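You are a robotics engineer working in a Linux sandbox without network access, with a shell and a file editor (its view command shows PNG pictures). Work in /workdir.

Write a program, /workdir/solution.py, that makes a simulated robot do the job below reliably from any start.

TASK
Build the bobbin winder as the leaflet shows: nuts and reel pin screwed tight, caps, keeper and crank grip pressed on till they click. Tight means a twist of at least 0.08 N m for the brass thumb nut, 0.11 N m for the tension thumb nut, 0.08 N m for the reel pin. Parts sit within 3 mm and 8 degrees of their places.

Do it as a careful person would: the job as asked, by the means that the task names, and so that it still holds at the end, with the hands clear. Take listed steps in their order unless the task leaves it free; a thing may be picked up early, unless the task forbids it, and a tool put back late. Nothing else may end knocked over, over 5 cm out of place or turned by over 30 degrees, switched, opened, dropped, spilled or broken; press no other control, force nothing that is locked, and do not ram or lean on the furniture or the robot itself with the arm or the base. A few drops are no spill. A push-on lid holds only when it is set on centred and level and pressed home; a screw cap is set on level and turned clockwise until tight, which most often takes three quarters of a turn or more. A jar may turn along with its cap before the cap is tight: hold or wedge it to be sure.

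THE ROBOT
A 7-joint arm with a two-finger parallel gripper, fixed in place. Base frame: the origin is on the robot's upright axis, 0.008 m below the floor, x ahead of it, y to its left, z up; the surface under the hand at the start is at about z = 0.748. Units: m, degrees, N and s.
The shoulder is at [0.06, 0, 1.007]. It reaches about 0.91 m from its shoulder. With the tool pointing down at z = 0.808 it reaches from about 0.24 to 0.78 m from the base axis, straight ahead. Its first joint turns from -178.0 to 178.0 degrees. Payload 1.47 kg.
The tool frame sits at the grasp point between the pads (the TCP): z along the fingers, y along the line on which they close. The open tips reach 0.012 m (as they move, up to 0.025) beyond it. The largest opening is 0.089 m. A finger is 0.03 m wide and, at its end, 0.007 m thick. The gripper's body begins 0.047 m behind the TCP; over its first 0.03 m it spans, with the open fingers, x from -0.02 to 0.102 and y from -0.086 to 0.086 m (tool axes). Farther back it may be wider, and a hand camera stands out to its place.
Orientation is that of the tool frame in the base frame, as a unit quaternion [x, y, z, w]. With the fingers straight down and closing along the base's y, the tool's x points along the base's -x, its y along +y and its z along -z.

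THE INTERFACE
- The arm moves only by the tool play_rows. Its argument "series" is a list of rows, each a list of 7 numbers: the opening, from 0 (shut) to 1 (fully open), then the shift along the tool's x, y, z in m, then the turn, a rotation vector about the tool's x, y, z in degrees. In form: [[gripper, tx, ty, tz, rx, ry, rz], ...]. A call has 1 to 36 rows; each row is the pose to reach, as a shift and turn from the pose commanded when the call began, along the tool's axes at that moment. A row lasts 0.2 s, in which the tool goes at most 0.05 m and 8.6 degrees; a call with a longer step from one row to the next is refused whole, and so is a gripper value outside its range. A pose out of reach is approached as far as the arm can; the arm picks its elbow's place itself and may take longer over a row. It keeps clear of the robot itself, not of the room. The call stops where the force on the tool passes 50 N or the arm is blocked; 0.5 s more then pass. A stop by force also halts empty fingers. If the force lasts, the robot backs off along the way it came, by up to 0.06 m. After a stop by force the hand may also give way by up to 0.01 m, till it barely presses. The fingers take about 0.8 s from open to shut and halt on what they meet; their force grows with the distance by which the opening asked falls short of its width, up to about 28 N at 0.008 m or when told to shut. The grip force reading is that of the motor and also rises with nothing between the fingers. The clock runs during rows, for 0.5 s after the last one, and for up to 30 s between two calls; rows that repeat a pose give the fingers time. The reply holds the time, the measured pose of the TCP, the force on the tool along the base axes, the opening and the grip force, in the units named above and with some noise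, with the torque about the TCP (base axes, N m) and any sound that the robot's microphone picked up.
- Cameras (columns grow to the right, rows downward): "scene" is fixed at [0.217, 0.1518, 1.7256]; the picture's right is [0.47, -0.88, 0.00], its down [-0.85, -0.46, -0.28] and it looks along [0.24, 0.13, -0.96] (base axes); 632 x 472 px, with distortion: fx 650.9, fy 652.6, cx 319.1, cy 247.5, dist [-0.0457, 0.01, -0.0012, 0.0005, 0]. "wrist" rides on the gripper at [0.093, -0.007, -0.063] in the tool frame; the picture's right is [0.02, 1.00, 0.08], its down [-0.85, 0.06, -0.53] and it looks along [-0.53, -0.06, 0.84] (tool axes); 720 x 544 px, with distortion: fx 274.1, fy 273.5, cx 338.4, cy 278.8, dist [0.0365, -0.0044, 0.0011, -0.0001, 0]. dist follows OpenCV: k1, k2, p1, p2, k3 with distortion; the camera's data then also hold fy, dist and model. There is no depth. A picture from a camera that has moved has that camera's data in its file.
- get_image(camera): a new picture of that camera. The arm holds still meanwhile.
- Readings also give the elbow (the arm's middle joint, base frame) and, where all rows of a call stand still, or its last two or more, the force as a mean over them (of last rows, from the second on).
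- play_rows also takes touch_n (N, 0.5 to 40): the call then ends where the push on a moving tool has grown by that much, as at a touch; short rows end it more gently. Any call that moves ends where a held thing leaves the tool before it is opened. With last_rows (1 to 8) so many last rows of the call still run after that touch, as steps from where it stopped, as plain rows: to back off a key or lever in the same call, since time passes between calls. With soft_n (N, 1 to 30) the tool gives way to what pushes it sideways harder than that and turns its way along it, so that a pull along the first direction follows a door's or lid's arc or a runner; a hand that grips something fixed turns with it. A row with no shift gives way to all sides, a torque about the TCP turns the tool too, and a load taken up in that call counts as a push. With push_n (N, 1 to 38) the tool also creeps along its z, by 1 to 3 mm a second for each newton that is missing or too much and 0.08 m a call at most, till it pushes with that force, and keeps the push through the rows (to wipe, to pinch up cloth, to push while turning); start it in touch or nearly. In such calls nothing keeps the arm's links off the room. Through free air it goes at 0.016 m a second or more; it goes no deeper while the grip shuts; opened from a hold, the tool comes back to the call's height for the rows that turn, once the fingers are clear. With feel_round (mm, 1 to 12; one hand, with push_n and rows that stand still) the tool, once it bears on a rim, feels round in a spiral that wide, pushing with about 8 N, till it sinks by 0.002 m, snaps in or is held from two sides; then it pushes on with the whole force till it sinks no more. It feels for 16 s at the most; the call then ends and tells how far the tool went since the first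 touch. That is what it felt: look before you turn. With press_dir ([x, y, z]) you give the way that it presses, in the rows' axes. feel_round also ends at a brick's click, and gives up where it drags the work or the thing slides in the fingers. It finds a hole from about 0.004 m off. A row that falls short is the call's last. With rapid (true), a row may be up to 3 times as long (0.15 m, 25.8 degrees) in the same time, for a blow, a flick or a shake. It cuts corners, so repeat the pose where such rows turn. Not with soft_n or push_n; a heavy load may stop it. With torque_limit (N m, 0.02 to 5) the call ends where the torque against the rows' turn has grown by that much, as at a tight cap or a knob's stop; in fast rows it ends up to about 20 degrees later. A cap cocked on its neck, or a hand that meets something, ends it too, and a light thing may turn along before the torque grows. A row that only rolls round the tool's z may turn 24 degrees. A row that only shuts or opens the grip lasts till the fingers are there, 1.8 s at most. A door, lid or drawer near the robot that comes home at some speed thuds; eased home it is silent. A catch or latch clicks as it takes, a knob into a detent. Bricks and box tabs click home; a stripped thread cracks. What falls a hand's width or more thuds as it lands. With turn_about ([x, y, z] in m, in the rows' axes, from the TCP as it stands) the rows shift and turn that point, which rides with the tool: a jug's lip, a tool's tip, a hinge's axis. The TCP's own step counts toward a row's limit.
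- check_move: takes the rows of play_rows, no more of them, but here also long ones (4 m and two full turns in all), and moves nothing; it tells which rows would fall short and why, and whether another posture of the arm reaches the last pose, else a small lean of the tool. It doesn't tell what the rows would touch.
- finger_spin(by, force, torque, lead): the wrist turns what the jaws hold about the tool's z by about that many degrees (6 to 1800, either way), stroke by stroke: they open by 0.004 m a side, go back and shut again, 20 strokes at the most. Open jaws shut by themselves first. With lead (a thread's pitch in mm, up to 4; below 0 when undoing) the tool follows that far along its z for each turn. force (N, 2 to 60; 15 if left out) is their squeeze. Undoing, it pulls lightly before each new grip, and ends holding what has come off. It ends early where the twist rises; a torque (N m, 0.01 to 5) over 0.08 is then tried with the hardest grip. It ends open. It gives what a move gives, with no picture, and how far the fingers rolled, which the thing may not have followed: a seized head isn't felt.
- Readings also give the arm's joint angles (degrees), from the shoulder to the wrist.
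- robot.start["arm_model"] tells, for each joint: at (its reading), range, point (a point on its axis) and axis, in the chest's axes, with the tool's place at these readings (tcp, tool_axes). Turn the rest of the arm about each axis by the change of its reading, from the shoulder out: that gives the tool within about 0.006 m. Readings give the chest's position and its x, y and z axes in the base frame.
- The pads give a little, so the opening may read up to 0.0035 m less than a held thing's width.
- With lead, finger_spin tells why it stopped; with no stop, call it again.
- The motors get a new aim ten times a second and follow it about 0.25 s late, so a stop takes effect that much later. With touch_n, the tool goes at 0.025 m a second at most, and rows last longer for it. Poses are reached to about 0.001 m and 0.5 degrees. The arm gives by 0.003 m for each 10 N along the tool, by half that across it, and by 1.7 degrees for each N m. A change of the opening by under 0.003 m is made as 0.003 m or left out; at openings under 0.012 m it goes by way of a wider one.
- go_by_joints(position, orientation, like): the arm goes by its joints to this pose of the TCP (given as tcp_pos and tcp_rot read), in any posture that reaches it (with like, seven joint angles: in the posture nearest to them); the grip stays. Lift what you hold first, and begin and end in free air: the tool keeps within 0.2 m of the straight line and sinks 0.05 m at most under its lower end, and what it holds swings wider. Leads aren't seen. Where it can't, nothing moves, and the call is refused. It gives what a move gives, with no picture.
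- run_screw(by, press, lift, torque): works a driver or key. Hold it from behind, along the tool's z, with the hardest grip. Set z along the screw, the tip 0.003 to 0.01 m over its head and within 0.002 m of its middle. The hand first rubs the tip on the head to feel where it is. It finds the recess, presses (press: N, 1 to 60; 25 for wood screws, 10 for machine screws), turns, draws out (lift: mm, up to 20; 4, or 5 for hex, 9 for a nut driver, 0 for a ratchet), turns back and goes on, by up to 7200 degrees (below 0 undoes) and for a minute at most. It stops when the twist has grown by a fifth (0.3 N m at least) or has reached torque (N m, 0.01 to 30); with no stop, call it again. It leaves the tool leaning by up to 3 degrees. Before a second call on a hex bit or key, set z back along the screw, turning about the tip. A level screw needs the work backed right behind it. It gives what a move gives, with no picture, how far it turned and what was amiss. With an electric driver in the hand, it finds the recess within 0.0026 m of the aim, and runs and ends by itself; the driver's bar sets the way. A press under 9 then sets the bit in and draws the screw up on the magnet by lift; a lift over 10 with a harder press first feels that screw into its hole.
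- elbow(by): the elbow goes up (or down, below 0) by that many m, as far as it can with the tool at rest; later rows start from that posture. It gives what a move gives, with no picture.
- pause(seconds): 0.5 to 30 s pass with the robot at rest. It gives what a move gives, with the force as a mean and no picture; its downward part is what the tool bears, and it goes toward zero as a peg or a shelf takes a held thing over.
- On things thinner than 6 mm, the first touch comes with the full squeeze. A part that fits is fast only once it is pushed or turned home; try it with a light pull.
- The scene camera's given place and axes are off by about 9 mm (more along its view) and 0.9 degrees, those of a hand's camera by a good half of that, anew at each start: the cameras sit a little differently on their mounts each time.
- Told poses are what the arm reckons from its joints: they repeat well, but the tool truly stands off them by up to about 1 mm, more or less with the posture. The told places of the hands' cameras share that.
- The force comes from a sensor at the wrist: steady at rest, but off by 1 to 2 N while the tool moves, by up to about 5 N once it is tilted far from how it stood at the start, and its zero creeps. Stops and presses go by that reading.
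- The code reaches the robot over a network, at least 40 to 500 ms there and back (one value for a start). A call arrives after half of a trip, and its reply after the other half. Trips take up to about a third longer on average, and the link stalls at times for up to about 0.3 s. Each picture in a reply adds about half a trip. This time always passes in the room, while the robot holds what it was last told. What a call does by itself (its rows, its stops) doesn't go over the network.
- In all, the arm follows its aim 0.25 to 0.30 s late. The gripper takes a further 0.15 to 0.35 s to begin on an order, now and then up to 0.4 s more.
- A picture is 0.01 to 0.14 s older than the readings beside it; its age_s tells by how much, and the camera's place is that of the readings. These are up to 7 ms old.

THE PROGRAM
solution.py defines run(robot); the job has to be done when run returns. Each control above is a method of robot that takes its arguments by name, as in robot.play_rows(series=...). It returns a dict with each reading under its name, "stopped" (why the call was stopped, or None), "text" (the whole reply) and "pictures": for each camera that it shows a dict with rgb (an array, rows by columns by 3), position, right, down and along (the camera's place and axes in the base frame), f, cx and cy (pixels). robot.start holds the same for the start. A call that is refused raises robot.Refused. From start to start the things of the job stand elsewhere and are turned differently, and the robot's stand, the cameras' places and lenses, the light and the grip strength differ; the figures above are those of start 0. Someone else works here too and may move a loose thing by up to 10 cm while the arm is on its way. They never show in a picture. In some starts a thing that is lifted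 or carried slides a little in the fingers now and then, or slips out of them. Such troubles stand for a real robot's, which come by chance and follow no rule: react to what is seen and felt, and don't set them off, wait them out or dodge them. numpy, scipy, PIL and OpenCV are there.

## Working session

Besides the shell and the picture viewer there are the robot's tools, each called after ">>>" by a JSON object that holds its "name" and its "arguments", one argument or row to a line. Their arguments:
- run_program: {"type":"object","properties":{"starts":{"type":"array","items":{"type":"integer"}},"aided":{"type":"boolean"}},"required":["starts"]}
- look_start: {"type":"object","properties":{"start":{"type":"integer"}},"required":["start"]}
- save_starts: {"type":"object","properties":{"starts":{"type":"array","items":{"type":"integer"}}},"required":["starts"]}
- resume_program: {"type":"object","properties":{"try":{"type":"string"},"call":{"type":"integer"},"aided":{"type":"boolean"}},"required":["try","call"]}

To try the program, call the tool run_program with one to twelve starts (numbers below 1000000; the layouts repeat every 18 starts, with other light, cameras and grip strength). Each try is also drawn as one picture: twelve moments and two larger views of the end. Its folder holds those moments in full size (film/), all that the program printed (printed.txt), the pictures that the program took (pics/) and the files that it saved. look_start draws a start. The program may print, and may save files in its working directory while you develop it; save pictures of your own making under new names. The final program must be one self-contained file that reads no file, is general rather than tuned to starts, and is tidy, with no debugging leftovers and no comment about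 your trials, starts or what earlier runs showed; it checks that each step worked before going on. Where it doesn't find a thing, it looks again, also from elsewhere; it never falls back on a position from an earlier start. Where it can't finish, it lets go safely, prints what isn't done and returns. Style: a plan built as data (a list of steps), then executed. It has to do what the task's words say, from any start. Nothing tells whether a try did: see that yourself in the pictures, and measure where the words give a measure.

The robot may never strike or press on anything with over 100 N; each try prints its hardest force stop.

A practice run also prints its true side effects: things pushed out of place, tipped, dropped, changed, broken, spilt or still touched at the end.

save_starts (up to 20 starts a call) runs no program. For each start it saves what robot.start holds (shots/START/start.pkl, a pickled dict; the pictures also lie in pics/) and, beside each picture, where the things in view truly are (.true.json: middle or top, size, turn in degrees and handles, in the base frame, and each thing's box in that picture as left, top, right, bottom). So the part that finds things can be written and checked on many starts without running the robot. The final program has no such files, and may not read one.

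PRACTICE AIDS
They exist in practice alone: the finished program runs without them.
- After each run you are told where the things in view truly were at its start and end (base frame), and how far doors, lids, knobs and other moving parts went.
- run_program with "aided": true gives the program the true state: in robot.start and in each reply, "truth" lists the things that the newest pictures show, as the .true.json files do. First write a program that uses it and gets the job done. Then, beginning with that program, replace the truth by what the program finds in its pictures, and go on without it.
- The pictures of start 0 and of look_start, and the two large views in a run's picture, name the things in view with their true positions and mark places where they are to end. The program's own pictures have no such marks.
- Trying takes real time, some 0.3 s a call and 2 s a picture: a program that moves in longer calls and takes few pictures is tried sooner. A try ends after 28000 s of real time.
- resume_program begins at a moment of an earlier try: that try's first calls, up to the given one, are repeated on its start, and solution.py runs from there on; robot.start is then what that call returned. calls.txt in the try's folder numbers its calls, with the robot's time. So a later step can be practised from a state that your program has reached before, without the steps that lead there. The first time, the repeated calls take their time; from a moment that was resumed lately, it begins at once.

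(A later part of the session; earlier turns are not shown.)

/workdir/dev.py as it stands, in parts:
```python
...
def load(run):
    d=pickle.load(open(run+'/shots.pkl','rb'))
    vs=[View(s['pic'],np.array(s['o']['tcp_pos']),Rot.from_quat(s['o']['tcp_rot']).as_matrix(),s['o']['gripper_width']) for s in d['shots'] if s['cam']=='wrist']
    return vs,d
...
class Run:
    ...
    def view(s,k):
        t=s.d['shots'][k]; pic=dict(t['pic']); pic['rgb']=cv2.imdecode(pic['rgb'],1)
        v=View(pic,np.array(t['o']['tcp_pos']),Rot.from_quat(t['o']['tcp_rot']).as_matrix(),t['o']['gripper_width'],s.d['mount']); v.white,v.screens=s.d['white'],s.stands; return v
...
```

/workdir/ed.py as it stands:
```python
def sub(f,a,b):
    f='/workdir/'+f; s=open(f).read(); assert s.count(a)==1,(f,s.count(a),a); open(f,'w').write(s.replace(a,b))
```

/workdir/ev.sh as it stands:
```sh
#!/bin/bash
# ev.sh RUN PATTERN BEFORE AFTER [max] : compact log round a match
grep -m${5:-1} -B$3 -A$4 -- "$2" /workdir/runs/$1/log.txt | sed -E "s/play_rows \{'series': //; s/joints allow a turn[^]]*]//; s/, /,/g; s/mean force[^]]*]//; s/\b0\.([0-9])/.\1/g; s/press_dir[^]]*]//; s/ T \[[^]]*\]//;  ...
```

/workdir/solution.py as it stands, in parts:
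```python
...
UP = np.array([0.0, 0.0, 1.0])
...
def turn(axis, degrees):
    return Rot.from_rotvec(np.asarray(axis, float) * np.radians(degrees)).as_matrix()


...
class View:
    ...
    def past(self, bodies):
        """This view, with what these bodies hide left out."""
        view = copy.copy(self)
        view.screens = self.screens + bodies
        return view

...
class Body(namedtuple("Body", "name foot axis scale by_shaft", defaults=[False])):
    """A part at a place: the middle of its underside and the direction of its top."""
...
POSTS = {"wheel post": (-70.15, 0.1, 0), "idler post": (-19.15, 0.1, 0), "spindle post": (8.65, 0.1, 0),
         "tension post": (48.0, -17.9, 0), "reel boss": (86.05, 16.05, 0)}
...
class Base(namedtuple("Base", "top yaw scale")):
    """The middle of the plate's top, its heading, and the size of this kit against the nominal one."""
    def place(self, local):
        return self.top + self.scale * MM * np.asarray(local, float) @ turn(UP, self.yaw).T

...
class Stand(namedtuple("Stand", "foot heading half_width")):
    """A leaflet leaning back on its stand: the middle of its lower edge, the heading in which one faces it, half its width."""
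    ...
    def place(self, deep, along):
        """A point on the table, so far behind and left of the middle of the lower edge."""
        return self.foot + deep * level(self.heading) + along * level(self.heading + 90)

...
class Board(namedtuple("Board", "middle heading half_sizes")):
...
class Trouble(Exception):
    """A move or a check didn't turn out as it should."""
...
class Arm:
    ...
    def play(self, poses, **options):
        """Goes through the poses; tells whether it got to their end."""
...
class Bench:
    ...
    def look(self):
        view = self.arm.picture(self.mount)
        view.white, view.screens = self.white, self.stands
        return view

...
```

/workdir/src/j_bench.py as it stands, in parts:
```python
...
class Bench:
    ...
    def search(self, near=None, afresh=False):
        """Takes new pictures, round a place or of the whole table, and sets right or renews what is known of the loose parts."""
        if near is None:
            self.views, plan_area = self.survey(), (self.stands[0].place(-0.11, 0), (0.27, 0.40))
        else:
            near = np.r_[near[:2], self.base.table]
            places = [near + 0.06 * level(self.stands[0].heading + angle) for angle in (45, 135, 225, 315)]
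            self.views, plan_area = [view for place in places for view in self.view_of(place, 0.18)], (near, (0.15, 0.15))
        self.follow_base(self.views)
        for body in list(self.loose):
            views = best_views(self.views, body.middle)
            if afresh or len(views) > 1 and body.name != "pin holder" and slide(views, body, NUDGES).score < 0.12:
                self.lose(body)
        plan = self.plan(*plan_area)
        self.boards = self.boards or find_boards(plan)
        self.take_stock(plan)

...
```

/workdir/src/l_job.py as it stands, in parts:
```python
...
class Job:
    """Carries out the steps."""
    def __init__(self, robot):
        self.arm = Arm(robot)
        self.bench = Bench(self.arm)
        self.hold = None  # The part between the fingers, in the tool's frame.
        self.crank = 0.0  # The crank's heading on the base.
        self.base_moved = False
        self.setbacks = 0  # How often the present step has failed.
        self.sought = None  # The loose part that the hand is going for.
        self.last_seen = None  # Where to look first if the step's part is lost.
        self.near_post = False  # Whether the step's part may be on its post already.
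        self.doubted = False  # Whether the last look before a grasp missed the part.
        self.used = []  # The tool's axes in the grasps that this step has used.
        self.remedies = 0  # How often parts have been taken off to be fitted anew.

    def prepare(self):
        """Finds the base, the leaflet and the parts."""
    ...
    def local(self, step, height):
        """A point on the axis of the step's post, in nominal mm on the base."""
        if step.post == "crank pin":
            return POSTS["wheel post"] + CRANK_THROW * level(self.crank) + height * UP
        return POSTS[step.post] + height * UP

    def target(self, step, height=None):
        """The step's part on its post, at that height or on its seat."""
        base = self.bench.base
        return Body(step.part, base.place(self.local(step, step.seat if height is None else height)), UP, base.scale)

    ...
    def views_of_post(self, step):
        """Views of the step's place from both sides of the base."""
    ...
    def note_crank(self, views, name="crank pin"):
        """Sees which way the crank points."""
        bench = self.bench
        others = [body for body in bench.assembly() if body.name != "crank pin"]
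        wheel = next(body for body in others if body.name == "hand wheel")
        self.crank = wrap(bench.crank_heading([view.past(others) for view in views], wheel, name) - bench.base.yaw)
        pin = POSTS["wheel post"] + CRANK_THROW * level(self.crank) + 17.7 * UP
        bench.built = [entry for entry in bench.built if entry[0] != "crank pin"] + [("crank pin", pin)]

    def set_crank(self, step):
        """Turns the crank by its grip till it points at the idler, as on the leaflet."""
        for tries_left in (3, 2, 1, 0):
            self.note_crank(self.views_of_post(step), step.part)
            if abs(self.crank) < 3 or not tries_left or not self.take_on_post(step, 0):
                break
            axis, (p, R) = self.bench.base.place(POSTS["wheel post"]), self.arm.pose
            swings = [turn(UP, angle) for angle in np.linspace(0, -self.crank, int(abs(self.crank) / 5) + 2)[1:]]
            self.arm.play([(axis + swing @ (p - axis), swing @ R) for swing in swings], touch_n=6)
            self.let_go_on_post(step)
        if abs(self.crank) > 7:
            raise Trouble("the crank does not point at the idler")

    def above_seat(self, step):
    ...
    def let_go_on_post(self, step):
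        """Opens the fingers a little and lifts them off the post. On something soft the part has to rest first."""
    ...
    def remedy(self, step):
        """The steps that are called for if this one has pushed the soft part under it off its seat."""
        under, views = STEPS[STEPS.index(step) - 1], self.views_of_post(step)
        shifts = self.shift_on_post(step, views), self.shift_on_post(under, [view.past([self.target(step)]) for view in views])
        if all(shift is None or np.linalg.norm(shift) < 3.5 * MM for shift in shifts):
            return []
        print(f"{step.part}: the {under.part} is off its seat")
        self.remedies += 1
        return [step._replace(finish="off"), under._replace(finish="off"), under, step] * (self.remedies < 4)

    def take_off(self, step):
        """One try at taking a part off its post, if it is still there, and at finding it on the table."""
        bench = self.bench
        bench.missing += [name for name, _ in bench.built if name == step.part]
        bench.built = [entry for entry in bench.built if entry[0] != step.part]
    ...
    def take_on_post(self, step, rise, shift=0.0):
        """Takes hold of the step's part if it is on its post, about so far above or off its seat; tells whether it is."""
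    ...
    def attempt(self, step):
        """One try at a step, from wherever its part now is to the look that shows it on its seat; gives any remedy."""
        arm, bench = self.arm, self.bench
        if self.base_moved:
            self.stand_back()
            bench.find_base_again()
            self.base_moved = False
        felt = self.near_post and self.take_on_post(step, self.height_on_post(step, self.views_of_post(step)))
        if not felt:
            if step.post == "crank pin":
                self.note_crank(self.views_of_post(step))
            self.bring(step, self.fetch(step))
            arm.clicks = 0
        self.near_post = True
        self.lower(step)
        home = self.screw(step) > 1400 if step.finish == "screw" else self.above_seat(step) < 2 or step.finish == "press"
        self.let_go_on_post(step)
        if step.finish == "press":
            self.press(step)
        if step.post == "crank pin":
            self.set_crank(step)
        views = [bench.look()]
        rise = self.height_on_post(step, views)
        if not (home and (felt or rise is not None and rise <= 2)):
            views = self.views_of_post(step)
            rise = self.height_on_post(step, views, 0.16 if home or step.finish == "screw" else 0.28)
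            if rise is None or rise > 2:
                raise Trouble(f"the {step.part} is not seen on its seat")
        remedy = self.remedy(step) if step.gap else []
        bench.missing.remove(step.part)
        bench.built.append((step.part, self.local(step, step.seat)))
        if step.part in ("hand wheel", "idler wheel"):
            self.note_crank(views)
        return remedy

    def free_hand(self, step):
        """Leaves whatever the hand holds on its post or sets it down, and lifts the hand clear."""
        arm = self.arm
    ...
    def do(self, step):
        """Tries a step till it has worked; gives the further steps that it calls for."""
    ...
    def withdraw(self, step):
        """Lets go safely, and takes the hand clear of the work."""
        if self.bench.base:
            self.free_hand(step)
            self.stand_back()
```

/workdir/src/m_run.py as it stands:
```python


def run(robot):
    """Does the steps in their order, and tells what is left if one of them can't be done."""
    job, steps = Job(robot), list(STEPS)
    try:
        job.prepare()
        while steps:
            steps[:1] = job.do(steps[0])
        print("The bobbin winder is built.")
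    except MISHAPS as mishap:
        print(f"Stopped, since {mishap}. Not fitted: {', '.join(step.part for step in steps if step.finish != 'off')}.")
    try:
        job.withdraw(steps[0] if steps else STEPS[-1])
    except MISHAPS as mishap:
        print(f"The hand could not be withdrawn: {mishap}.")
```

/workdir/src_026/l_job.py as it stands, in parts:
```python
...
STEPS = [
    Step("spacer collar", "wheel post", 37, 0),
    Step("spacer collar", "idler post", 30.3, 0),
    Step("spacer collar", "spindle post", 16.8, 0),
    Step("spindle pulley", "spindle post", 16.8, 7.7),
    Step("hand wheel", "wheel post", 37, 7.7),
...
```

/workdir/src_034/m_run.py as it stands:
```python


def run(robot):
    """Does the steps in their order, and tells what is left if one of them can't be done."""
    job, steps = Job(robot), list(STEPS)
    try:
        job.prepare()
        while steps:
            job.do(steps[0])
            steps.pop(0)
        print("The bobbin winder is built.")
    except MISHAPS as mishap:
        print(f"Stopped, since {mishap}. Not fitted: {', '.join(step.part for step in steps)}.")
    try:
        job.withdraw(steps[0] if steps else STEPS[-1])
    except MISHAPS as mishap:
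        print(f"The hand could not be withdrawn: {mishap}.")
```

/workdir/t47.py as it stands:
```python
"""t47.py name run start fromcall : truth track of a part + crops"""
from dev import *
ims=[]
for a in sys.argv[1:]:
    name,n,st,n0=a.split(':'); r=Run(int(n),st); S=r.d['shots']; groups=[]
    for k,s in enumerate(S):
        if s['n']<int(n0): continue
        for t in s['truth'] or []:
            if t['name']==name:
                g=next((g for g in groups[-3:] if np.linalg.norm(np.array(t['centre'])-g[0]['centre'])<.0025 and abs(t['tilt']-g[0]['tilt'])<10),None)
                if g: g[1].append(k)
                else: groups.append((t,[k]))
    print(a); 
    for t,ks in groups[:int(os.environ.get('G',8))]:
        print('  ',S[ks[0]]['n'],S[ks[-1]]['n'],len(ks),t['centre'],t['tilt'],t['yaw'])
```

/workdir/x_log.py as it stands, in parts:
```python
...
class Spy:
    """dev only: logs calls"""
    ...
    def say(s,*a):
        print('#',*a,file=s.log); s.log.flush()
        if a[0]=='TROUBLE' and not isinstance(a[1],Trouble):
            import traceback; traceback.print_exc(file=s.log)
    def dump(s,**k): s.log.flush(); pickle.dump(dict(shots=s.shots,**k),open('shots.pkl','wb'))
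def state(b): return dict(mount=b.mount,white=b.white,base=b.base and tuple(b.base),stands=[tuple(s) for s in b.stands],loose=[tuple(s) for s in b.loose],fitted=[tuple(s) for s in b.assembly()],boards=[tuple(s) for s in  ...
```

```bash
cd /workdir; python3 - <<'E'
from ed import sub
sub('src/l_job.py','''        self.remedies = 0  # How often parts have been taken off to be fitted anew.
''','''        self.remedies = 0  # How often parts have been taken off to be fitted anew.
        self.flaws = set()  # What could not be set right.
''')
sub('src/l_job.py','''        print(f"{step.part}: the {under.part} is off its seat")
        self.remedies += 1
        return [step._replace(finish="off"), under._replace(finish="off"), under, step] * (self.remedies < 4)
''','''        self.remedies += 1
        if self.remedies > 3:
            self.flaws.add(f"the {under.part} is off its seat")
            return []
        print(f"{step.part}: the {under.part} has left its seat")
        return [step._replace(finish="off"), under._replace(finish="off"), under, step]
''')
sub('src/l_job.py','''        for tries_left in (3, 2, 1, 0):
            self.note_crank(self.views_of_post(step), step.part)
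            if abs(self.crank) < 3 or not tries_left or not self.take_on_post(step, 0):
                break
            axis, (p, R) = self.bench.base.place(POSTS["wheel post"]), self.arm.pose
            swings = [turn(UP, angle) for angle in np.linspace(0, -self.crank, int(abs(self.crank) / 5) + 2)[1:]]
            self.arm.play([(axis + swing @ (p - axis), swing @ R) for swing in swings], touch_n=6)
            self.let_go_on_post(step)
        if abs(self.crank) > 7:
            raise Trouble("the crank does not point at the idler")
''','''        for tries_left in (3, 2, 1, 0):
            self.note_crank(self.views_of_post(step), step.part)
            if abs(self.crank) < (3 if tries_left else 7):
                return
            if tries_left and self.take_on_post(step, 0):
                axis, (p, R) = self.bench.base.place(POSTS["wheel post"]), self.arm.pose
                swings = [turn(UP, angle) for angle in np.linspace(0, -self.crank, int(abs(self.crank) / 5) + 2)[1:]]
                self.arm.play([(axis + swing @ (p - axis), swing @ R) for swing in swings], touch_n=6)
                self.let_go_on_post(step)
        self.flaws.add("the crank does not point at the idler")
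''')
sub('src/l_job.py','''        remedy = self.remedy(step) if step.gap else []
        bench.missing.remove(step.part)
        bench.built.append((step.part, self.local(step, step.seat)))
        if step.part in ("hand wheel", "idler wheel"):
            self.note_crank(views)
''','''        if step.part in ("hand wheel", "idler wheel"):
            self.note_crank([view.past([self.target(step)]) for view in (self.views_of_post(step) if felt else views)])
        remedy = self.remedy(step) if step.gap else []
        bench.missing.remove(step.part)
        bench.built.append((step.part, self.local(step, step.seat)))
''')
sub('src/l_job.py','''        wheel = next(body for body in others if body.name == "hand wheel")
''','''        wheel = next(self.target(step) for step in STEPS if step.part == "hand wheel")
''')
sub('src/m_run.py','''        print("The bobbin winder is built.")''','''        print(", but ".join(["The bobbin winder is built", *job.flaws]) + ".")''')
E
sed -i 's/\bfelt = self.near_post/retaken = self.near_post/; s/if not felt:/if not retaken:/; s/(felt or rise/(retaken or rise/; s/if felt else views/if retaken else views/' src/l_job.py; grep -n "retaken" src/l_job.py | cut -c1-80; awk 'length>128{print FILENAME":"FNR}' src/*.py
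cat > x_res.py <<'E'
def run(robot):
    """dev: resume at a step"""
    robot=Spy(robot); st=pickle.load(open('/workdir/v/res.pkl','rb')); job=Job.__new__(Job)
    robot.start={**st['start'],**{k:v for k,v in robot.start.items() if k!='pictures'}}; Job.__init__(job,robot); b=job.bench; w=st['w']; JOBS.append(job)
    job.arm.camera=st['camera']
    b.base=Base(*w['base']); b.stands=[Stand(*t) for t in w['stands']]; b.boards=[Board(*t) for t in w['boards']]; b.built=w['built']
    b.mount,b.white,b.missing=w['mount'],w['white'],w['missing']; b.loose=[Body(*t) for t in w['loose']]; b.pedestals=[Body(*t) for t in w['pedestals']]
    steps=STEPS[st['k']:st['end']]
    try:
        exec(st['code'],dict(globals(),job=job,b=b,steps=steps,arm=job.arm))
        while steps: steps[:1]=job.do(steps[0])
        print('done',job.flaws); job.withdraw(STEPS[-1]); b.look()
    finally: robot.dump(states=STATES,**state(b))
E
cat > res.py <<'E'
"""res.py RUN START K END 'code' : builds a solution.py that resumes with the knowledge of step K"""
from dev import *
import os
n,st,k,end,code=sys.argv[1:]
s=pickle.load(open(f'shots/{st}/start.pkl','rb')); R=Rot.from_quat(s['tcp_rot']).as_matrix()
cam=(np.array(s['pictures']['wrist']['position'])-s['tcp_pos'])@R
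pickle.dump(dict(start=s,camera=cam,w=Run(int(n),st).d['states'][int(k)],k=int(k),end=int(end),code=code),open('v/res.pkl','wb'))
os.system('cat src/*.py x_log.py x_run.py x_res.py > solution.py')
E
cat >> x_run.py <<'E'
_sop=Job.shift_on_post
def sop(job,step,views):
    o=_sop(job,step,views); job.arm.robot.say('shift',step.part,o if o is None else o*1e3); return o
Job.shift_on_post=sop
E
```

```text
513:        retaken = self.near_post and self.take_on_post(step, self.height_on_
514:        if not retaken:
529:        if not (home and (retaken or rise is not None and rise <= 2)):
535:            self.note_crank([view.past([self.target(step)]) for view in (sel
src/j_bench.py:253
```

>>> {"name": "save_starts", "arguments": {
  "starts": [3040,3019,3036]
}}

```text
shots/3040: start.pkl, pics/000_scene.true.json, pics/000_wrist.true.json
shots/3019: start.pkl, pics/000_scene.true.json, pics/000_wrist.true.json
shots/3036: start.pkl, pics/000_scene.true.json, pics/000_wrist.true.json
```

```bash
cd /workdir; python3 - <<'E'
from ed import sub
sub('src/j_bench.py','''and sets right or renews what is known of the loose parts."""''','''and corrects or renews what is known of the loose parts."""''')
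E
awk 'length>128{print FILENAME":"FNR}' src/*.py; grep -A1 "STEP thread reel" runs/034_start3040/log.txt | cut -c1-100
python3 res.py 34 3040 17 19 '
s=steps[0]; arm.opening=0; job.hold=job.target(s,s.entry+6).within(*arm.pose)
job.lower(s); job.let_go_on_post(s); print(job.remedy(s)); u=STEPS[16]
b.missing.remove(s.part); b.built.append((s.part,job.local(s,s.seat))); steps[:1]=[s._replace(finish="off"),u._replace(finish="off"),u,s]
'
```

```text
# STEP thread reel
# take thread reel 0 [] hold [ 0.    0.   43.68] [-220.    0.]
```

>>> {"name": "resume_program", "arguments": {
  "try": "034_start3040",
  "call": 801,
  "aided": true
}}

```text
start 3040: the program crashed; ended at 1749 s after 9 calls; force stops 0; side effects: none; picture: runs/039_start3040/film.png
truly, at the start (base frame, m): winder base middle [0.476, 0.16, 0.766], turned -52.0 degrees; spacer collar middle [0.272, 0.276, 0.751], turned 58.0 degrees; spacer collar middle [0.253, 0.221, 0.745], turned 81.0 degrees; spacer collar middle [0.268, 0.329, 0.751], turned 60.0 degrees; hand wheel middle [0.432, 0.407, 0.76], turned 94.0 degrees; idler wheel middle [0.5, 0.517, 0.748], turned 147.0 degrees; spindle pulley middle [0.366, 0.106, 0.757], turned 0.0 degrees; bobbin middle [0.337, 0.14, 0.747], turned 103.0 degrees; tension disc middle [0.565, 0.027, 0.755], turned 134.0 degrees; tension disc middle [0.609, -0.019, 0.755], turned -36.0 degrees; tension spring middle [0.585, -0.119, 0.747], turned -81.0 degrees; felt washer middle [0.689, 0.055, 0.756], turned 124.0 degrees; thread reel middle [0.616, 0.193, 0.764], turned 157.0 degrees; brass thumb nut middle [0.402, 0.34, 0.753], turned 93.0 degrees; crank grip middle [0.618, 0.264, 0.748], turned -25.0 degrees; idler cap middle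 [0.605, 0.071, 0.753], turned 7.0 degrees
truly, at the end (base frame, m): winder base middle [0.475, 0.159, 0.766], turned -52.0 degrees; spacer collar middle [0.48, 0.153, 0.759], turned 20.0 degrees; hand wheel middle [0.435, 0.212, 0.775], turned -53.0 degrees; idler wheel middle [0.464, 0.174, 0.769], turned 94.0 degrees; spindle pulley middle [0.481, 0.153, 0.777], turned 7.0 degrees; bobbin middle [0.481, 0.153, 0.779], turned 134.0 degrees; tension disc middle [0.49, 0.113, 0.764], turned 142.0 degrees; tension disc middle [0.489, 0.113, 0.767], turned -20.0 degrees; thread reel middle [0.537, 0.104, 0.798], turned 144.0 degrees; brass thumb nut middle [0.435, 0.212, 0.787], turned -60.0 degrees; crank grip middle [0.448, 0.195, 0.784], turned -135.0 degrees; idler cap middle [0.464, 0.174, 0.782], turned 16.0 degrees; bobbin keeper middle [0.481, 0.153, 0.791], turned 147.0 degrees; tension thumb nut middle [0.49, 0.113, 0.785], turned -75.0 degrees; reel pin middle [0.537, 0.104, 0.792], turned -71.0 degrees; reel cap middle [0.535, 0.3, 0.747], turned 70.0 degrees
[]
Traceback (most recent call last):
  File "solution.py", line 2568, in run
    exec(st['code'],dict(globals(),job=job,b=b,steps=steps,arm=job.arm))
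    ~~~~^^^^^^^^^^^^^^^^^^^^^^^^^^^^^^^^^^^^^^^^^^^^^^^^^^^^^^^^^^^^^^^^
  File "<string>", line 4, in <module>
ValueError: list.remove(x): x not in list
```

```bash
cd /workdir; grep "^#" runs/039_start3040/log.txt; python3 res.py 34 3040 17 19 '
s=steps[0]; arm.opening=0; job.hold=job.target(s,s.entry+6).within(*arm.pose); b.lose([x for x in b.loose if x.name=="thread reel"][0])
job.lower(s); job.let_go_on_post(s); print(job.remedy(s)); u=STEPS[16]
b.missing.remove(s.part); b.built.append((s.part,job.local(s,s.seat))); steps[:1]=[s._replace(finish="off"),u._replace(finish="off"),u,s]
'
```

```text
# left -0.64
# shift thread reel [0. 0. 0.]
# shift felt washer None
```

>>> {"name": "resume_program", "arguments": {
  "try": "034_start3040",
  "call": 801,
  "aided": true
}}

```text
start 3040: the program ran to its end; ended at 1984 s after 129 calls; force stops 0; side effects: none; picture: runs/040_start3040/film.png
truly, at the start (base frame, m): winder base middle [0.476, 0.16, 0.766], turned -52.0 degrees; spacer collar middle [0.272, 0.276, 0.751], turned 58.0 degrees; spacer collar middle [0.253, 0.221, 0.745], turned 81.0 degrees; spacer collar middle [0.268, 0.329, 0.751], turned 60.0 degrees; hand wheel middle [0.432, 0.407, 0.76], turned 94.0 degrees; idler wheel middle [0.5, 0.517, 0.748], turned 147.0 degrees; spindle pulley middle [0.366, 0.106, 0.757], turned 0.0 degrees; bobbin middle [0.337, 0.14, 0.747], turned 103.0 degrees; tension disc middle [0.565, 0.027, 0.755], turned 134.0 degrees; tension disc middle [0.609, -0.019, 0.755], turned -36.0 degrees; tension spring middle [0.585, -0.119, 0.747], turned -81.0 degrees; felt washer middle [0.689, 0.055, 0.756], turned 124.0 degrees; thread reel middle [0.616, 0.193, 0.764], turned 157.0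 degrees; brass thumb nut middle [0.402, 0.34, 0.753], turned 93.0 degrees; crank grip middle [0.618, 0.264, 0.748], turned -25.0 degrees; idler cap middle [0.605, 0.071, 0.753], turned 7.0 degrees
truly, at the end (base frame, m): winder base middle [0.475, 0.159, 0.766], turned -52.0 degrees; spacer collar middle [0.48, 0.153, 0.759], turned 20.0 degrees; hand wheel middle [0.435, 0.212, 0.775], turned -53.0 degrees; idler wheel middle [0.464, 0.174, 0.769], turned 94.0 degrees; spindle pulley middle [0.481, 0.153, 0.777], turned 7.0 degrees; bobbin middle [0.481, 0.153, 0.779], turned 134.0 degrees; tension disc middle [0.49, 0.113, 0.764], turned 142.0 degrees; tension disc middle [0.489, 0.113, 0.767], turned -20.0 degrees; tension spring middle [0.49, 0.112, 0.774], turned -145.0 degrees; thread reel middle [0.537, 0.104, 0.798], turned 142.0 degrees; brass thumb nut middle [0.435, 0.212, 0.787], turned -60.0 degrees; crank grip middle [0.448, 0.195, 0.784], turned -135.0 degrees; idler cap middle [0.464, 0.174, 0.782], turned 16.0 degrees; bobbin keeper middle [0.481, 0.153, 0.791], turned 147.0 degrees; tension thumb nut middle [0.49, 0.113, 0.785], turned -75.0 degrees; reel cap middle [0.537, 0.104, 0.826], turned 89.0 degrees
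[]
done set()
```

```bash
cd /workdir; grep "^#" runs/040_start3040/log.txt | cut -c1-70 | tr '\n' ' '; python3 res.py 34 3040 17 19 '
s=steps[0]; b.lose([x for x in b.loose if x.name=="thread reel"][0])
r=job.remedy(s); print(r)
b.missing.remove(s.part); b.built.append((s.part,job.local(s,s.seat))); steps[:1]=r
'
```

```text
# left -0.11 # shift thread reel [0. 0. 0.] # shift felt washer None # STEP thread reel # shift thread reel [0. 0. 0.] # STEP felt washer # shift felt washer [0. 0. 0.] # STEP felt washer # take felt washer 0 [] hold [ 0.    0.   26.32] [-240.    0.] # seen [-0.12  0.21] # left -1.04 # onpost 0.5 # STEP thread reel # take thread reel 0 [] hold [ 0.    0.   43.68] [-220.    0.] # seen [-0.05 -0.02] # left -0.28 # onpost 0.0 # shift thread reel [0. 0. 0.] # shift felt washer None # STEP reel cap # take reel cap 0 [] hold [ 0.    0.   27.46] [-250.    0.] # seen [ 0.05 -0.07] # left 1.77 # onpost 0.5 
```

>>> {"name": "resume_program", "arguments": {
  "try": "034_start3040",
  "call": 805,
  "aided": true
}}

```text
start 3040: the program crashed; ended at 2148 s after 230 calls; force stops 0; side effects: bw base is still touched; picture: runs/041_start3040/film.png
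truly, at the start (base frame, m): winder base middle [0.476, 0.16, 0.766], turned -52.0 degrees; spacer collar middle [0.272, 0.276, 0.751], turned 58.0 degrees; spacer collar middle [0.253, 0.221, 0.745], turned 81.0 degrees; spacer collar middle [0.268, 0.329, 0.751], turned 60.0 degrees; hand wheel middle [0.432, 0.407, 0.76], turned 94.0 degrees; idler wheel middle [0.5, 0.517, 0.748], turned 147.0 degrees; spindle pulley middle [0.366, 0.106, 0.757], turned 0.0 degrees; bobbin middle [0.337, 0.14, 0.747], turned 103.0 degrees; tension disc middle [0.565, 0.027, 0.755], turned 134.0 degrees; tension disc middle [0.609, -0.019, 0.755], turned -36.0 degrees; tension spring middle [0.585, -0.119, 0.747], turned -81.0 degrees; felt washer middle [0.689, 0.055, 0.756], turned 124.0 degrees; thread reel middle [0.616, 0.193, 0.764], turned 157.0 degrees; brass thumb nut middle [0.402, 0.34, 0.753], turned 93.0 degrees; crank grip middle [0.618, 0.264, 0.748], turned -25.0 degrees; idler cap middle [0.605, 0.071, 0.753], turned 7.0 degrees
truly, at the end (base frame, m): winder base middle [0.544, 0.144, 0.769], turned -36.0 degrees; spacer collar middle [0.551, 0.139, 0.762], turned 37.0 degrees; hand wheel middle [0.49, 0.183, 0.776], turned -35.0 degrees; idler wheel middle [0.529, 0.155, 0.772], turned 111.0 degrees; spindle pulley middle [0.55, 0.139, 0.781], turned 22.0 degrees; bobbin middle [0.55, 0.14, 0.783], turned 150.0 degrees; tension disc middle [0.571, 0.103, 0.768], turned 159.0 degrees; tension disc middle [0.57, 0.103, 0.771], turned -3.0 degrees; tension spring middle [0.571, 0.103, 0.778], turned -129.0 degrees; felt washer middle [0.608, 0.136, 0.762], turned -98.0 degrees; thread reel middle [0.592, 0.179, 0.764], turned 155.0 degrees; brass thumb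 nut middle [0.49, 0.183, 0.788], turned -43.0 degrees; crank grip middle [0.507, 0.171, 0.786], turned -118.0 degrees; idler cap middle [0.529, 0.155, 0.784], turned 32.0 degrees; bobbin keeper middle [0.55, 0.14, 0.795], turned 163.0 degrees; tension thumb nut middle [0.57, 0.104, 0.789], turned -58.0 degrees
thread reel: the felt washer has left its seat
[Step(part='thread reel', post='reel boss', entry=77.2, seat=21.5, finish='off', twist=0.0, gap=2), Step(part='felt washer', post='reel boss', entry=77.2, seat=17.5, finish='off', twist=0.0, gap=0.0), Step(part='felt washer', post='reel boss', entry=77.2, seat=17.5, finish='set', twist=0.0, gap=0.0), Step(part='thread reel', post='reel boss', entry=77.2, seat=21.5, finish='set', twist=0.0, gap=2)]
felt washer: the arm stopped short (held up or out of reach)
felt washer: the fingers met something on their way to the felt washer
felt washer: the arm stopped short (held up or out of reach)
felt washer: the arm stopped short (held up or out of reach)
felt washer: the felt washer is no longer where it was
felt washer: the fingers met something on their way to the felt washer
felt washer: the felt washer is no longer where it was
felt washer: the fingers met something on their way to the felt washer
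felt washer: the fingers met something on their way to the felt washer
felt washer: the fingers met something on their way to the felt washer
Traceback (most recent call last):
  File "solution.py", line 2569, in run
    while steps: steps[:1]=job.do(steps[0])
                           ~~~~~~^^^^^^^^^^
  File "solution.py", line 2497, in do
    r=job.arm.robot; r.say('STEP',step.part); STATES.append(copy.deepcopy(dict(state(job.bench),n=r.n))); return _do(job,step)
                                                                                                                 ~~~^^^^^^^^^^
  File "solution.py", line 2446, in do
    raise Trouble(f"the {step.part} could not be fitted")
<run_path>.Trouble: the felt washer could not be fitted
```

```bash
cd /workdir; W=150 ./ev.sh 041_start3040 "STEP felt washer" 0 40; python3 t47.py "felt washer:041:3040:0" | head -8
```

```text
# STEP felt washer
33 t1814 1} [.6285,.1942,.8666] h-210 p0 F [.4,-.8,-1.1] w .089 .0 J22,30,-5
34 t1815 2} [.6285,.1942,.8667] h-210 p0 F [.5,-.9,-1.0] w .089 .0 J22,30,-5 
35 t1818 12} [.497,.0811,.8361] h-150 p0 F [.0,-.5,-.6] w .089 .0 J11,6,0
36 PIC 8
37 t1824 24} [.5707,.1349,.8353] h45 p0 F [.7,-.6,-1.0] w .089 .1 J27,20,-13
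38 PIC 9
# shift felt washer [ 1. -10. 0.]
39 t1827 3} [.5702,.1345,.8667] h45 p0 F [.2,-.8,-.8] w .089 .1 J27,17,-14
40 t1829 2} [.5703,.1346,.8669] h45 p0 F [.4,-.6,-1.1] w .0336 .1 J27,17,-13 
41 t1831 10} [.5375,.0929,.876] h-262 p0 F [.3,-.6,-.3] w .0336 .0 J20,9,-9
42 t1837 24,touch_n: 5} [.5383,.0935,.8069] h-262 p-0 F [.3,-.6,-.6] w .0336 .1 J20,17,-9
43 t1839 6,touch_n: 5} [.5377,.0929,.797] h-262 p0 F [.2,-.6,-1.0] w .0336 .0 J19,18,-8
44 t1840 2} [.5379,.0927,.7972] h-262 p0 F [.3,-1.7,.5] w .0256 27.2 J19,18,-8 
45 t1842 36,touch_n: 4} [.5379,.0925,.7972] h-262 p0 F [.6,-1.2,-.7] w .0256 28.2 J19,18,-8 stopped in row 3: TOUCH; 
46 t1843 2} [.5379,.0928,.7972] h-262 p0 F [.5,-.8,-.7] w .0326 .1 J19,18,-8 
47 t1845 6} [.5376,.0931,.8671] h-262 p0 F [.1,-.7,-1.2] w .0326 .0 J20,10,-9
48 t1847 2} [.5376,.0933,.8669] h-262 p0 F [.6,-.5,-.6] w .0883 .1 J20,10,-9 
49 t1850 7} [.5331,.1779,.8627] h-255 p0 F [.4,-.8,-.5] w .0883 .1 J25,14,-5
50 PIC 10
51 t1852 7} [.4729,.1176,.863] h-255 p0 F [.4,-.7,-.7] w .0883 .0 J23,0,-7
52 PIC 11
53 t1854 7} [.5328,.0578,.8641] h-255 p-0 F [.3,-.6,-.6] w .0883 .1 J17,9,-10
54 PIC 12
55 t1857 7} [.5924,.1173,.8634] h-255 p0 F [.7,-.5,-.8] w .0883 .1 J20,20,-8
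56 PIC 13
57 t1861 8} [.5023,.1262,.8185] h-225 p0 F [.2,-.8,-.7] w .0883 .1 J19,11,-3
58 PIC 14
59 t1867 24} [.5638,.0628,.8537] h-61 p0 F [.3,-1.0,-.7] w .0883 .0 J-1,15,8
60 t1869 4} [.5697,.0555,.8176] h-45 p-0 F [.9,-.7,-1.0] w .0883 .1 J-3,20,10
61 PIC 15
# STEP felt washer
# take felt washer 0 [] hold [12.77 0. 23.77] [73. 0.]
62 t1872 5} [.5692,.0558,.8672] h-45 p-0 F [.6,-.8,-1.0] w .0883 .1 J-4,15,11
63 t1874 2} [.5693,.056,.8672] h-45 p-0 F [.4,-.7,-1.0] w .0365 .1 J-4,15,11 
64 t1879 23} [.5498,.0863,.8669] h-209 p-0 F [.5,-.6,-.8] w .0365 .0 J14,12,-4
65 t1882 12} [.5397,.1021,.816] h73 p-0 F [.3,-.5,-.8] w .0365 .1 J25,17,-13
66 PIC 16
# seen [.36 1.65]
67 t1884 6,touch_n: 5} [.5403,.103,.7975] h73 p0 F [.5,-.7,-.7] w .0365 .1 J24,19,-13
68 t1886 5,touch_n: 5} [.5416,.1035,.7894] h73 p-0 F [.5,-.7,-.7] w .0365 .1 J24,20,-12
felt washer:041:3040:0
   3 66 17 [0.538, 0.094, 0.774] 1 53.0
   84 106 9 [0.615, 0.078, 0.762] 4 -112.0
   116 122 4 [0.597, 0.093, 0.762] 4 -113.0
   133 144 6 [0.597, 0.113, 0.762] 2 -108.0
   149 149 1 [0.61, 0.138, 0.762] 2 -97.0
   153 228 25 [0.608, 0.136, 0.762] 2 -98.0
```

```bash
cd /workdir; W=130 ./ev.sh 041_start3040 "^69 " 0 12; python3 res.py 34 3040 17 17 '
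s=STEPS[17]; u=STEPS[16]; b.lose([x for x in b.loose if x.name=="thread reel"][0])
job.near_post=job.take_on_post(s,0); job.free_hand(s); b.built.pop()
sh=np.array([1,-10,0])*MM; job.take_on_post(u,0,sh)
for k in range(8):
    arm.move(arm.tcp+0.25*sh,step=0.001); print(arm.tcp*1e3,arm.force,arm.width)
arm.creep(arm.tcp+0.03*UP,touch=4); print(arm.tcp*1e3,arm.stopped); b.look()
print([(t["name"],t["centre"]) for t in arm.robot.truth if t["name"] in ("felt washer","winder base","reel pin")])
'
```

```text
69 t1888 2} [.5411,.1035,.7884] h73 p-0 F [-.3,-.9,-.9] w .0259 28.3 J24,20,-12 
70 t1889 3} [.539,.1049,.8126] h73 p-0 F [-1.3,1.3,-10.2] w .0259 27.6 J25,17,-13
71 t1894 23} [.6149,.0572,.8185] h-123 p21 F [2.2,1.1,.4] w .0058 26.5 J6,38,7
72 t1896 4} [.6156,.0577,.8114] h-100 p24 F [-13.5,5.5,22.8] w .0061 27.2 J6,36,9
# TROUBLE the arm stopped short (held up or out of reach)
73 t1897 3} [.6178,.051,.824] h-100 p24 F [.7,-.4,3.8] w .0067 8.9 J6,34,8
74 t1898 2} [.6157,.0527,.8306] h-100 p24 F [-1.3,1.5,-13.3] w .0061 26.8 J6,32,8
75 t1899 1} [.6165,.0514,.8364] h-100 p24 F [-.2,.3,-14.9] w .0064 26.4 J6,32,8
76 t1901 4} [.6214,.0482,.8263] h-100 p23 F [3.0,-4.2,-8.9] w .0058 26.6 J5,34,8
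77 t1902 1} [.6205,.0516,.8241] h-100 p24 F [2.8,-3.9,-5.4] w .0058 27.1 J6,34,8
78 t1903 26,touch_n: 3} [.6205,.0521,.8251] h-100 p24 F [.3,-1.2,-8.8] w .0058 26.9 J6,34,8 stopped in row 3: TOUCH; 
79 t1904 2} [.6206,.0521,.8238] h-100 p24 F [.5,-.3,-1.1] w .0358 .0 J6,34,8 
80 t1905 2} [.6205,.0519,.8429] h-100 p24 F [.7,-.2,-.4] w .0358 .1 J6,33,8
```

>>> {"name": "resume_program", "arguments": {
  "try": "034_start3040",
  "call": 805,
  "aided": true
}}

```text
start 3040: the program crashed; ended at 1799 s after 29 calls; force stops 0; side effects: none; picture: runs/042_start3040/film.png
truly, at the start (base frame, m): winder base middle [0.476, 0.16, 0.766], turned -52.0 degrees; spacer collar middle [0.272, 0.276, 0.751], turned 58.0 degrees; spacer collar middle [0.253, 0.221, 0.745], turned 81.0 degrees; spacer collar middle [0.268, 0.329, 0.751], turned 60.0 degrees; hand wheel middle [0.432, 0.407, 0.76], turned 94.0 degrees; idler wheel middle [0.5, 0.517, 0.748], turned 147.0 degrees; spindle pulley middle [0.366, 0.106, 0.757], turned 0.0 degrees; bobbin middle [0.337, 0.14, 0.747], turned 103.0 degrees; tension disc middle [0.565, 0.027, 0.755], turned 134.0 degrees; tension disc middle [0.609, -0.019, 0.755], turned -36.0 degrees; tension spring middle [0.585, -0.119, 0.747], turned -81.0 degrees; felt washer middle [0.689, 0.055, 0.756], turned 124.0 degrees; thread reel middle [0.616, 0.193, 0.764], turned 157.0 degrees; brass thumb nut middle [0.402, 0.34, 0.753], turned 93.0 degrees; crank grip middle [0.618, 0.264, 0.748], turned -25.0 degrees; idler cap middle [0.605, 0.071, 0.753], turned 7.0 degrees
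truly, at the end (base frame, m): winder base middle [0.503, 0.139, 0.769], turned -48.0 degrees; spacer collar middle [0.508, 0.132, 0.762], turned 25.0 degrees; hand wheel middle [0.458, 0.188, 0.776], turned -48.0 degrees; idler wheel middle [0.49, 0.152, 0.771], turned 99.0 degrees; spindle pulley middle [0.507, 0.133, 0.78], turned 10.0 degrees; bobbin middle [0.507, 0.133, 0.782], turned 139.0 degrees; tension disc middle [0.52, 0.093, 0.768], turned 146.0 degrees; tension disc middle [0.52, 0.093, 0.771], turned -16.0 degrees; tension spring middle [0.52, 0.093, 0.778], turned -141.0 degrees; felt washer middle [0.584, 0.053, 0.749], turned 62.0 degrees; thread reel middle [0.59, 0.181, 0.764], turned 157.0 degrees; brass thumb nut middle [0.458, 0.189, 0.788], turned -56.0 degrees; crank grip middle [0.473, 0.172, 0.786], turned -131.0 degrees; idler cap middle [0.49, 0.153, 0.784], turned 20.0 degrees; bobbin keeper middle [0.507, 0.133, 0.794], turned 151.0 degrees; tension thumb nut middle [0.52, 0.094, 0.789], turned -71.0 degrees
[538.   92.7 797.3] [ 1.8  1.5 -0.6] 0.0256
[538.1  92.6 797.3] [ 0.7  5.8 -0.7] 0.0256
[537.6  91.6 797.4] [ 1.   7.3 -0.6] 0.0256
[537.   90.4 797.5] [-1.1  8.6 -0.2] 0.0256
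[537.4  85.  797.6] [-1.5  5.8  1.9] 0.0256
[537.6  84.8 797.5] [-2.3  7.8  2. ] 0.0256
[538.3  77.5 801.3] [-4.9  0.6  8.8] 0.0058
[538.4  77.5 801.4] [-3.6  4.7  7.6] 0.0058
[538.3  77.7 801.7] stopped in row 4: the force on the tool changed by as much as was asked; the commanded pose now lies on the row's line, as far along as the tool got
[('winder base', [0.477, 0.151, 0.766]), ('felt washer', [0.539, 0.081, 0.774])]
done set()
Traceback (most recent call last):
  File "solution.py", line 2570, in run
    print('done',job.flaws); job.withdraw(STEPS[-1]); b.look()
                             ~~~~~~~~~~~~^^^^^^^^^^^
  File "solution.py", line 2451, in withdraw
    self.free_hand(step)
    ~~~~~~~~~~~~~~^^^^^^
  File "solution.py", line 2422, in free_hand
    self.set_down(*rest)
    ~~~~~~~~~~~~~^^^^^^^
  File "solution.py", line 2057, in set_down
    self.travel(self.bench.space(), (p + LIFT * UP, R))
    ~~~~~~~~~~~^^^^^^^^^^^^^^^^^^^^^^^^^^^^^^^^^^^^^^^^
  File "solution.py", line 1920, in travel
    self.arm.follow(space.route(pose, 0.0, room_for(self.hold)))
    ~~~~~~~~~~~~~~~^^^^^^^^^^^^^^^^^^^^^^^^^^^^^^^^^^^^^^^^^^^^^
  File "solution.py", line 1190, in follow
    raise Trouble(f"the arm stopped short ({self.stopped or 'held up or out of reach'})")
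<run_path>.Trouble: the arm stopped short (stopped in row 6: the held thing left the tool; the commanded pose is now the measured one)
```

```bash
cd /workdir; python3 res.py 34 3040 17 17 '
s=STEPS[17]; u=STEPS[16]; b.lose([x for x in b.loose if x.name=="thread reel"][0])
job.near_post=job.take_on_post(s,0); job.free_hand(s); b.built.pop()
sh=np.array([1,-10,0])*MM; job.take_on_post(u,0,sh); axis=job.target(u).foot
for k in range(10):
    p,R=arm.pose; sw=[turn(UP,a) for a in np.linspace(0,(40,-40)[k%2],7)[1:]]
    arm.play([(axis+S@(p-axis)+0.002*UP,S@R) for S in sw]); print(arm.tcp*1e3,apart(arm.tcp,axis)*1e3,arm.force,arm.torque,arm.width)
arm.grip(.04); job.hold=None; b.look()
print([(t["name"],t["centre"],t["yaw"]) for t in arm.robot.truth if t["name"] in ("felt washer","winder base","reel pin")])
'
```

```text
(no output)
```

>>> {"name": "resume_program", "arguments": {
  "try": "034_start3040",
  "call": 805,
  "aided": true
}}

```text
start 3040: the program ran to its end; ended at 1808 s after 31 calls; force stops 0; side effects: none; picture: runs/043_start3040/film.png
truly, at the start (base frame, m): winder base middle [0.476, 0.16, 0.766], turned -52.0 degrees; spacer collar middle [0.272, 0.276, 0.751], turned 58.0 degrees; spacer collar middle [0.253, 0.221, 0.745], turned 81.0 degrees; spacer collar middle [0.268, 0.329, 0.751], turned 60.0 degrees; hand wheel middle [0.432, 0.407, 0.76], turned 94.0 degrees; idler wheel middle [0.5, 0.517, 0.748], turned 147.0 degrees; spindle pulley middle [0.366, 0.106, 0.757], turned 0.0 degrees; bobbin middle [0.337, 0.14, 0.747], turned 103.0 degrees; tension disc middle [0.565, 0.027, 0.755], turned 134.0 degrees; tension disc middle [0.609, -0.019, 0.755], turned -36.0 degrees; tension spring middle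 [0.585, -0.119, 0.747], turned -81.0 degrees; felt washer middle [0.689, 0.055, 0.756], turned 124.0 degrees; thread reel middle [0.616, 0.193, 0.764], turned 157.0 degrees; brass thumb nut middle [0.402, 0.34, 0.753], turned 93.0 degrees; crank grip middle [0.618, 0.264, 0.748], turned -25.0 degrees; idler cap middle [0.605, 0.071, 0.753], turned 7.0 degrees
truly, at the end (base frame, m): winder base middle [0.476, 0.158, 0.766], turned -53.0 degrees; spacer collar middle [0.481, 0.152, 0.759], turned 20.0 degrees; hand wheel middle [0.436, 0.211, 0.775], turned -53.0 degrees; idler wheel middle [0.465, 0.172, 0.769], turned 94.0 degrees; spindle pulley middle [0.481, 0.152, 0.777], turned 6.0 degrees; bobbin middle [0.48, 0.152, 0.779], turned 134.0 degrees; tension disc middle [0.49, 0.111, 0.764], turned 142.0 degrees; tension disc middle [0.489, 0.111, 0.767], turned -20.0 degrees; tension spring middle [0.49, 0.111, 0.774], turned -146.0 degrees; felt washer middle [0.543, 0.092, 0.773], turned 76.0 degrees; thread reel middle [0.59, 0.181, 0.764], turned 157.0 degrees; brass thumb nut middle [0.436, 0.21, 0.787], turned -60.0 degrees; crank grip middle [0.449, 0.193, 0.784], turned -136.0 degrees; idler cap middle [0.465, 0.172, 0.782], turned 15.0 degrees; bobbin keeper middle [0.481, 0.152, 0.791], turned 147.0 degrees; tension thumb nut middle [0.49, 0.111, 0.785], turned -75.0 degrees
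[544.6  95.9 797.4] 10.703648942739726 [ 2.6 -2.  -6. ] [0.05 0.05 0.  ] 0.0256
[537.7  92.5 798.2] 10.805459436521375 [ 2.  -3.1 -8.2] [ 0.07 -0.04  0.1 ] 0.0256
[544.5  96.7 800.2] 10.09317237876365 [ 0.4  0.3 -9.5] [ 0.03  0.05 -0.01] 0.0256
[538.4  93.5 802.4] 9.895016429441782 [ -1.5   1.  -10.2] [ 0.21 -0.2   0.13] 0.0256
[544.3  96.4 804.5] 10.142994246280475 [-1.2  0.4 -9.4] [0.06 0.08 0.  ] 0.0256
[538.4  93.2 807. ] 10.19136914413706 [-1.1  0.6 -9.9] [ 0.27 -0.15  0.14] 0.0256
[546.4  94.9 810.2] 12.707885158086478 [ 0.2 -1.3 -1.9] [0.21 0.08 0.  ] 0.0058
[537.9  90.9 810.9] 12.416517131557509 [ 3.  -2.5 -8.4] [-0.03  0.    0.02] 0.0058
[544.9  95.5 812.5] 11.19694828071622 [ 1.8 -0.9 -9.1] [ 0.03  0.02 -0.02] 0.0058
[537.8  92.1 814.7] 11.212361591806744 [ 1.3 -2.3 -9.7] [-0.04 -0.1   0.02] 0.0058
[('winder base', [0.476, 0.158, 0.766], -53.0), ('felt washer', [0.543, 0.092, 0.773], 76.0), ('reel pin', [0.537, 0.102, 0.793], -48.0)]
done set()
```

```bash
cd /workdir; python3 res.py 34 3040 17 17 '
s=STEPS[17]; u=STEPS[16]; b.lose([x for x in b.loose if x.name=="thread reel"][0])
sh=np.array([1,-10,0])*MM; p=job.target(u).foot+(tip_reach(.03)-.001)*UP; R=facing(bearing(sh)-90)
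job.reach((p+.08*UP,R),.06); arm.creep(p+.35*sh,R); print(arm.tcp*1e3,arm.stopped)
for k in range(4):
    arm.grip(0); arm.play([arm.pose]*10); print(arm.tcp*1e3,arm.force,arm.torque,arm.width); arm.grip(arm.width+.006)
arm.grip(.06); arm.rise(p[2]+.08); b.look()
print([(t["name"],t["centre"],t["yaw"]) for t in arm.robot.truth if t["name"] in ("felt washer","winder base","reel pin")])
'
```

```text
(no output)
```

>>> {"name": "resume_program", "arguments": {
  "try": "034_start3040",
  "call": 805,
  "aided": true
}}

```text
start 3040: the program ran to its end; ended at 1798 s after 21 calls; force stops 0; side effects: none; picture: runs/044_start3040/film.png
truly, at the start (base frame, m): winder base middle [0.476, 0.16, 0.766], turned -52.0 degrees; spacer collar middle [0.272, 0.276, 0.751], turned 58.0 degrees; spacer collar middle [0.253, 0.221, 0.745], turned 81.0 degrees; spacer collar middle [0.268, 0.329, 0.751], turned 60.0 degrees; hand wheel middle [0.432, 0.407, 0.76], turned 94.0 degrees; idler wheel middle [0.5, 0.517, 0.748], turned 147.0 degrees; spindle pulley middle [0.366, 0.106, 0.757], turned 0.0 degrees; bobbin middle [0.337, 0.14, 0.747], turned 103.0 degrees; tension disc middle [0.565, 0.027, 0.755], turned 134.0 degrees; tension disc middle [0.609, -0.019, 0.755], turned -36.0 degrees; tension spring middle [0.585, -0.119, 0.747], turned -81.0 degrees; felt washer middle [0.689, 0.055, 0.756], turned 124.0 degrees; thread reel middle [0.616, 0.193, 0.764], turned 157.0 degrees; brass thumb nut middle [0.402, 0.34, 0.753], turned 93.0 degrees; crank grip middle [0.618, 0.264, 0.748], turned -25.0 degrees; idler cap middle [0.605, 0.071, 0.753], turned 7.0 degrees
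truly, at the end (base frame, m): winder base middle [0.475, 0.159, 0.766], turned -52.0 degrees; spacer collar middle [0.48, 0.153, 0.759], turned 21.0 degrees; hand wheel middle [0.435, 0.212, 0.775], turned -53.0 degrees; idler wheel middle [0.464, 0.174, 0.769], turned 94.0 degrees; spindle pulley middle [0.481, 0.153, 0.777], turned 7.0 degrees; bobbin middle [0.481, 0.153, 0.779], turned 134.0 degrees; tension disc middle [0.489, 0.113, 0.767], turned -20.0 degrees; felt washer middle [0.538, 0.094, 0.773], turned 51.0 degrees; thread reel middle [0.537, 0.104, 0.797], turned 145.0 degrees; brass thumb nut middle [0.435, 0.212, 0.787], turned -60.0 degrees; crank grip middle [0.448, 0.195, 0.784], turned -135.0 degrees; idler cap middle [0.464, 0.174, 0.782], turned 16.0 degrees; bobbin keeper middle [0.481, 0.153, 0.791], turned 147.0 degrees; tension thumb nut middle [0.49, 0.113, 0.785], turned -75.0 degrees; reel pin middle [0.537, 0.104, 0.792], turned -71.0 degrees; reel cap middle [0.535, 0.3, 0.747], turned 70.0 degrees
[537.3 100.7 795.9] None
[537.1  99.2 796.4] [-1.3 -3.2  2.3] [-0.06  0.15  0.02] 0.0371
[537.   99.2 796.7] [ 0.  -1.4 -0.3] [0.11 0.08 0.02] 0.0371
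[536.9  99.3 796.9] [ 0.1 -1.3  0.1] [0.11 0.11 0.02] 0.0371
[536.8  99.2 796.1] [-0.2 -1.7 -0.3] [0.14 0.08 0.03] 0.0371
[('winder base', [0.475, 0.159, 0.766], -52.0), ('felt washer', [0.538, 0.094, 0.773], 51.0), ('reel pin', [0.537, 0.104, 0.792], -71.0)]
done set()
```

```bash
cd /workdir; cat > solution.py <<'E'
def run(robot):
    for camera in ("scene", "wrist"):
        o = robot.get_image(camera=camera)
        print(camera, [(t["name"], t["centre"], t["yaw"], t["tilt"]) for t in o["truth"] if t["name"] in ("felt washer", "thread reel", "reel pin")])
E
```

```text
(no output)
```

>>> {"name": "resume_program", "arguments": {
  "try": "034_start3040",
  "call": 803,
  "aided": true
}}

```text
start 3040: the program ran to its end; ended at 1735 s after 2 calls; force stops 0; side effects: bw reel is still touched; picture: runs/045_start3040/film.png
truly, at the start (base frame, m): winder base middle [0.476, 0.16, 0.766], turned -52.0 degrees; spacer collar middle [0.272, 0.276, 0.751], turned 58.0 degrees; spacer collar middle [0.253, 0.221, 0.745], turned 81.0 degrees; spacer collar middle [0.268, 0.329, 0.751], turned 60.0 degrees; hand wheel middle [0.432, 0.407, 0.76], turned 94.0 degrees; idler wheel middle [0.5, 0.517, 0.748], turned 147.0 degrees; spindle pulley middle [0.366, 0.106, 0.757], turned 0.0 degrees; bobbin middle [0.337, 0.14, 0.747], turned 103.0 degrees; tension disc middle [0.565, 0.027, 0.755], turned 134.0 degrees; tension disc middle [0.609, -0.019, 0.755], turned -36.0 degrees; tension spring middle [0.585, -0.119, 0.747], turned -81.0 degrees; felt washer middle [0.689, 0.055, 0.756], turned 124.0 degrees; thread reel middle [0.616, 0.193, 0.764], turned 157.0 degrees; brass thumb nut middle [0.402, 0.34, 0.753], turned 93.0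 degrees; crank grip middle [0.618, 0.264, 0.748], turned -25.0 degrees; idler cap middle [0.605, 0.071, 0.753], turned 7.0 degrees
truly, at the end (base frame, m): winder base middle [0.475, 0.159, 0.766], turned -52.0 degrees; hand wheel middle [0.435, 0.212, 0.775], turned -53.0 degrees; idler wheel middle [0.464, 0.174, 0.769], turned 94.0 degrees; bobbin middle [0.481, 0.153, 0.779], turned 134.0 degrees; tension disc middle [0.49, 0.113, 0.764], turned 142.0 degrees; tension disc middle [0.489, 0.113, 0.767], turned -20.0 degrees; felt washer middle [0.538, 0.094, 0.774], turned 53.0 degrees; thread reel middle [0.537, 0.104, 0.798], turned 144.0 degrees; brass thumb nut middle [0.435, 0.212, 0.787], turned -60.0 degrees; crank grip middle [0.448, 0.195, 0.784], turned -135.0 degrees; idler cap middle [0.464, 0.174, 0.782], turned 16.0 degrees; bobbin keeper middle [0.481, 0.153, 0.791], turned 147.0 degrees; reel pin middle [0.537, 0.104, 0.792], turned -71.0 degrees; reel cap middle [0.535, 0.3, 0.747], turned 70.0 degrees; winder parts board middle [0.63, 0.043, 0.75], turned -47.0 degrees; winder leaflet middle [0.686, 0.343, 0.883], turned -46.0 degrees
scene [('felt washer', [0.538, 0.094, 0.774], 53.0, 0), ('thread reel', [0.537, 0.104, 0.798], 144.0, 0), ('reel pin', [0.537, 0.104, 0.792], -71.0, 0)]
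wrist [('felt washer', [0.538, 0.094, 0.774], 53.0, 0), ('thread reel', [0.537, 0.104, 0.798], 144.0, 0), ('reel pin', [0.537, 0.104, 0.792], -71.0, 0)]
```

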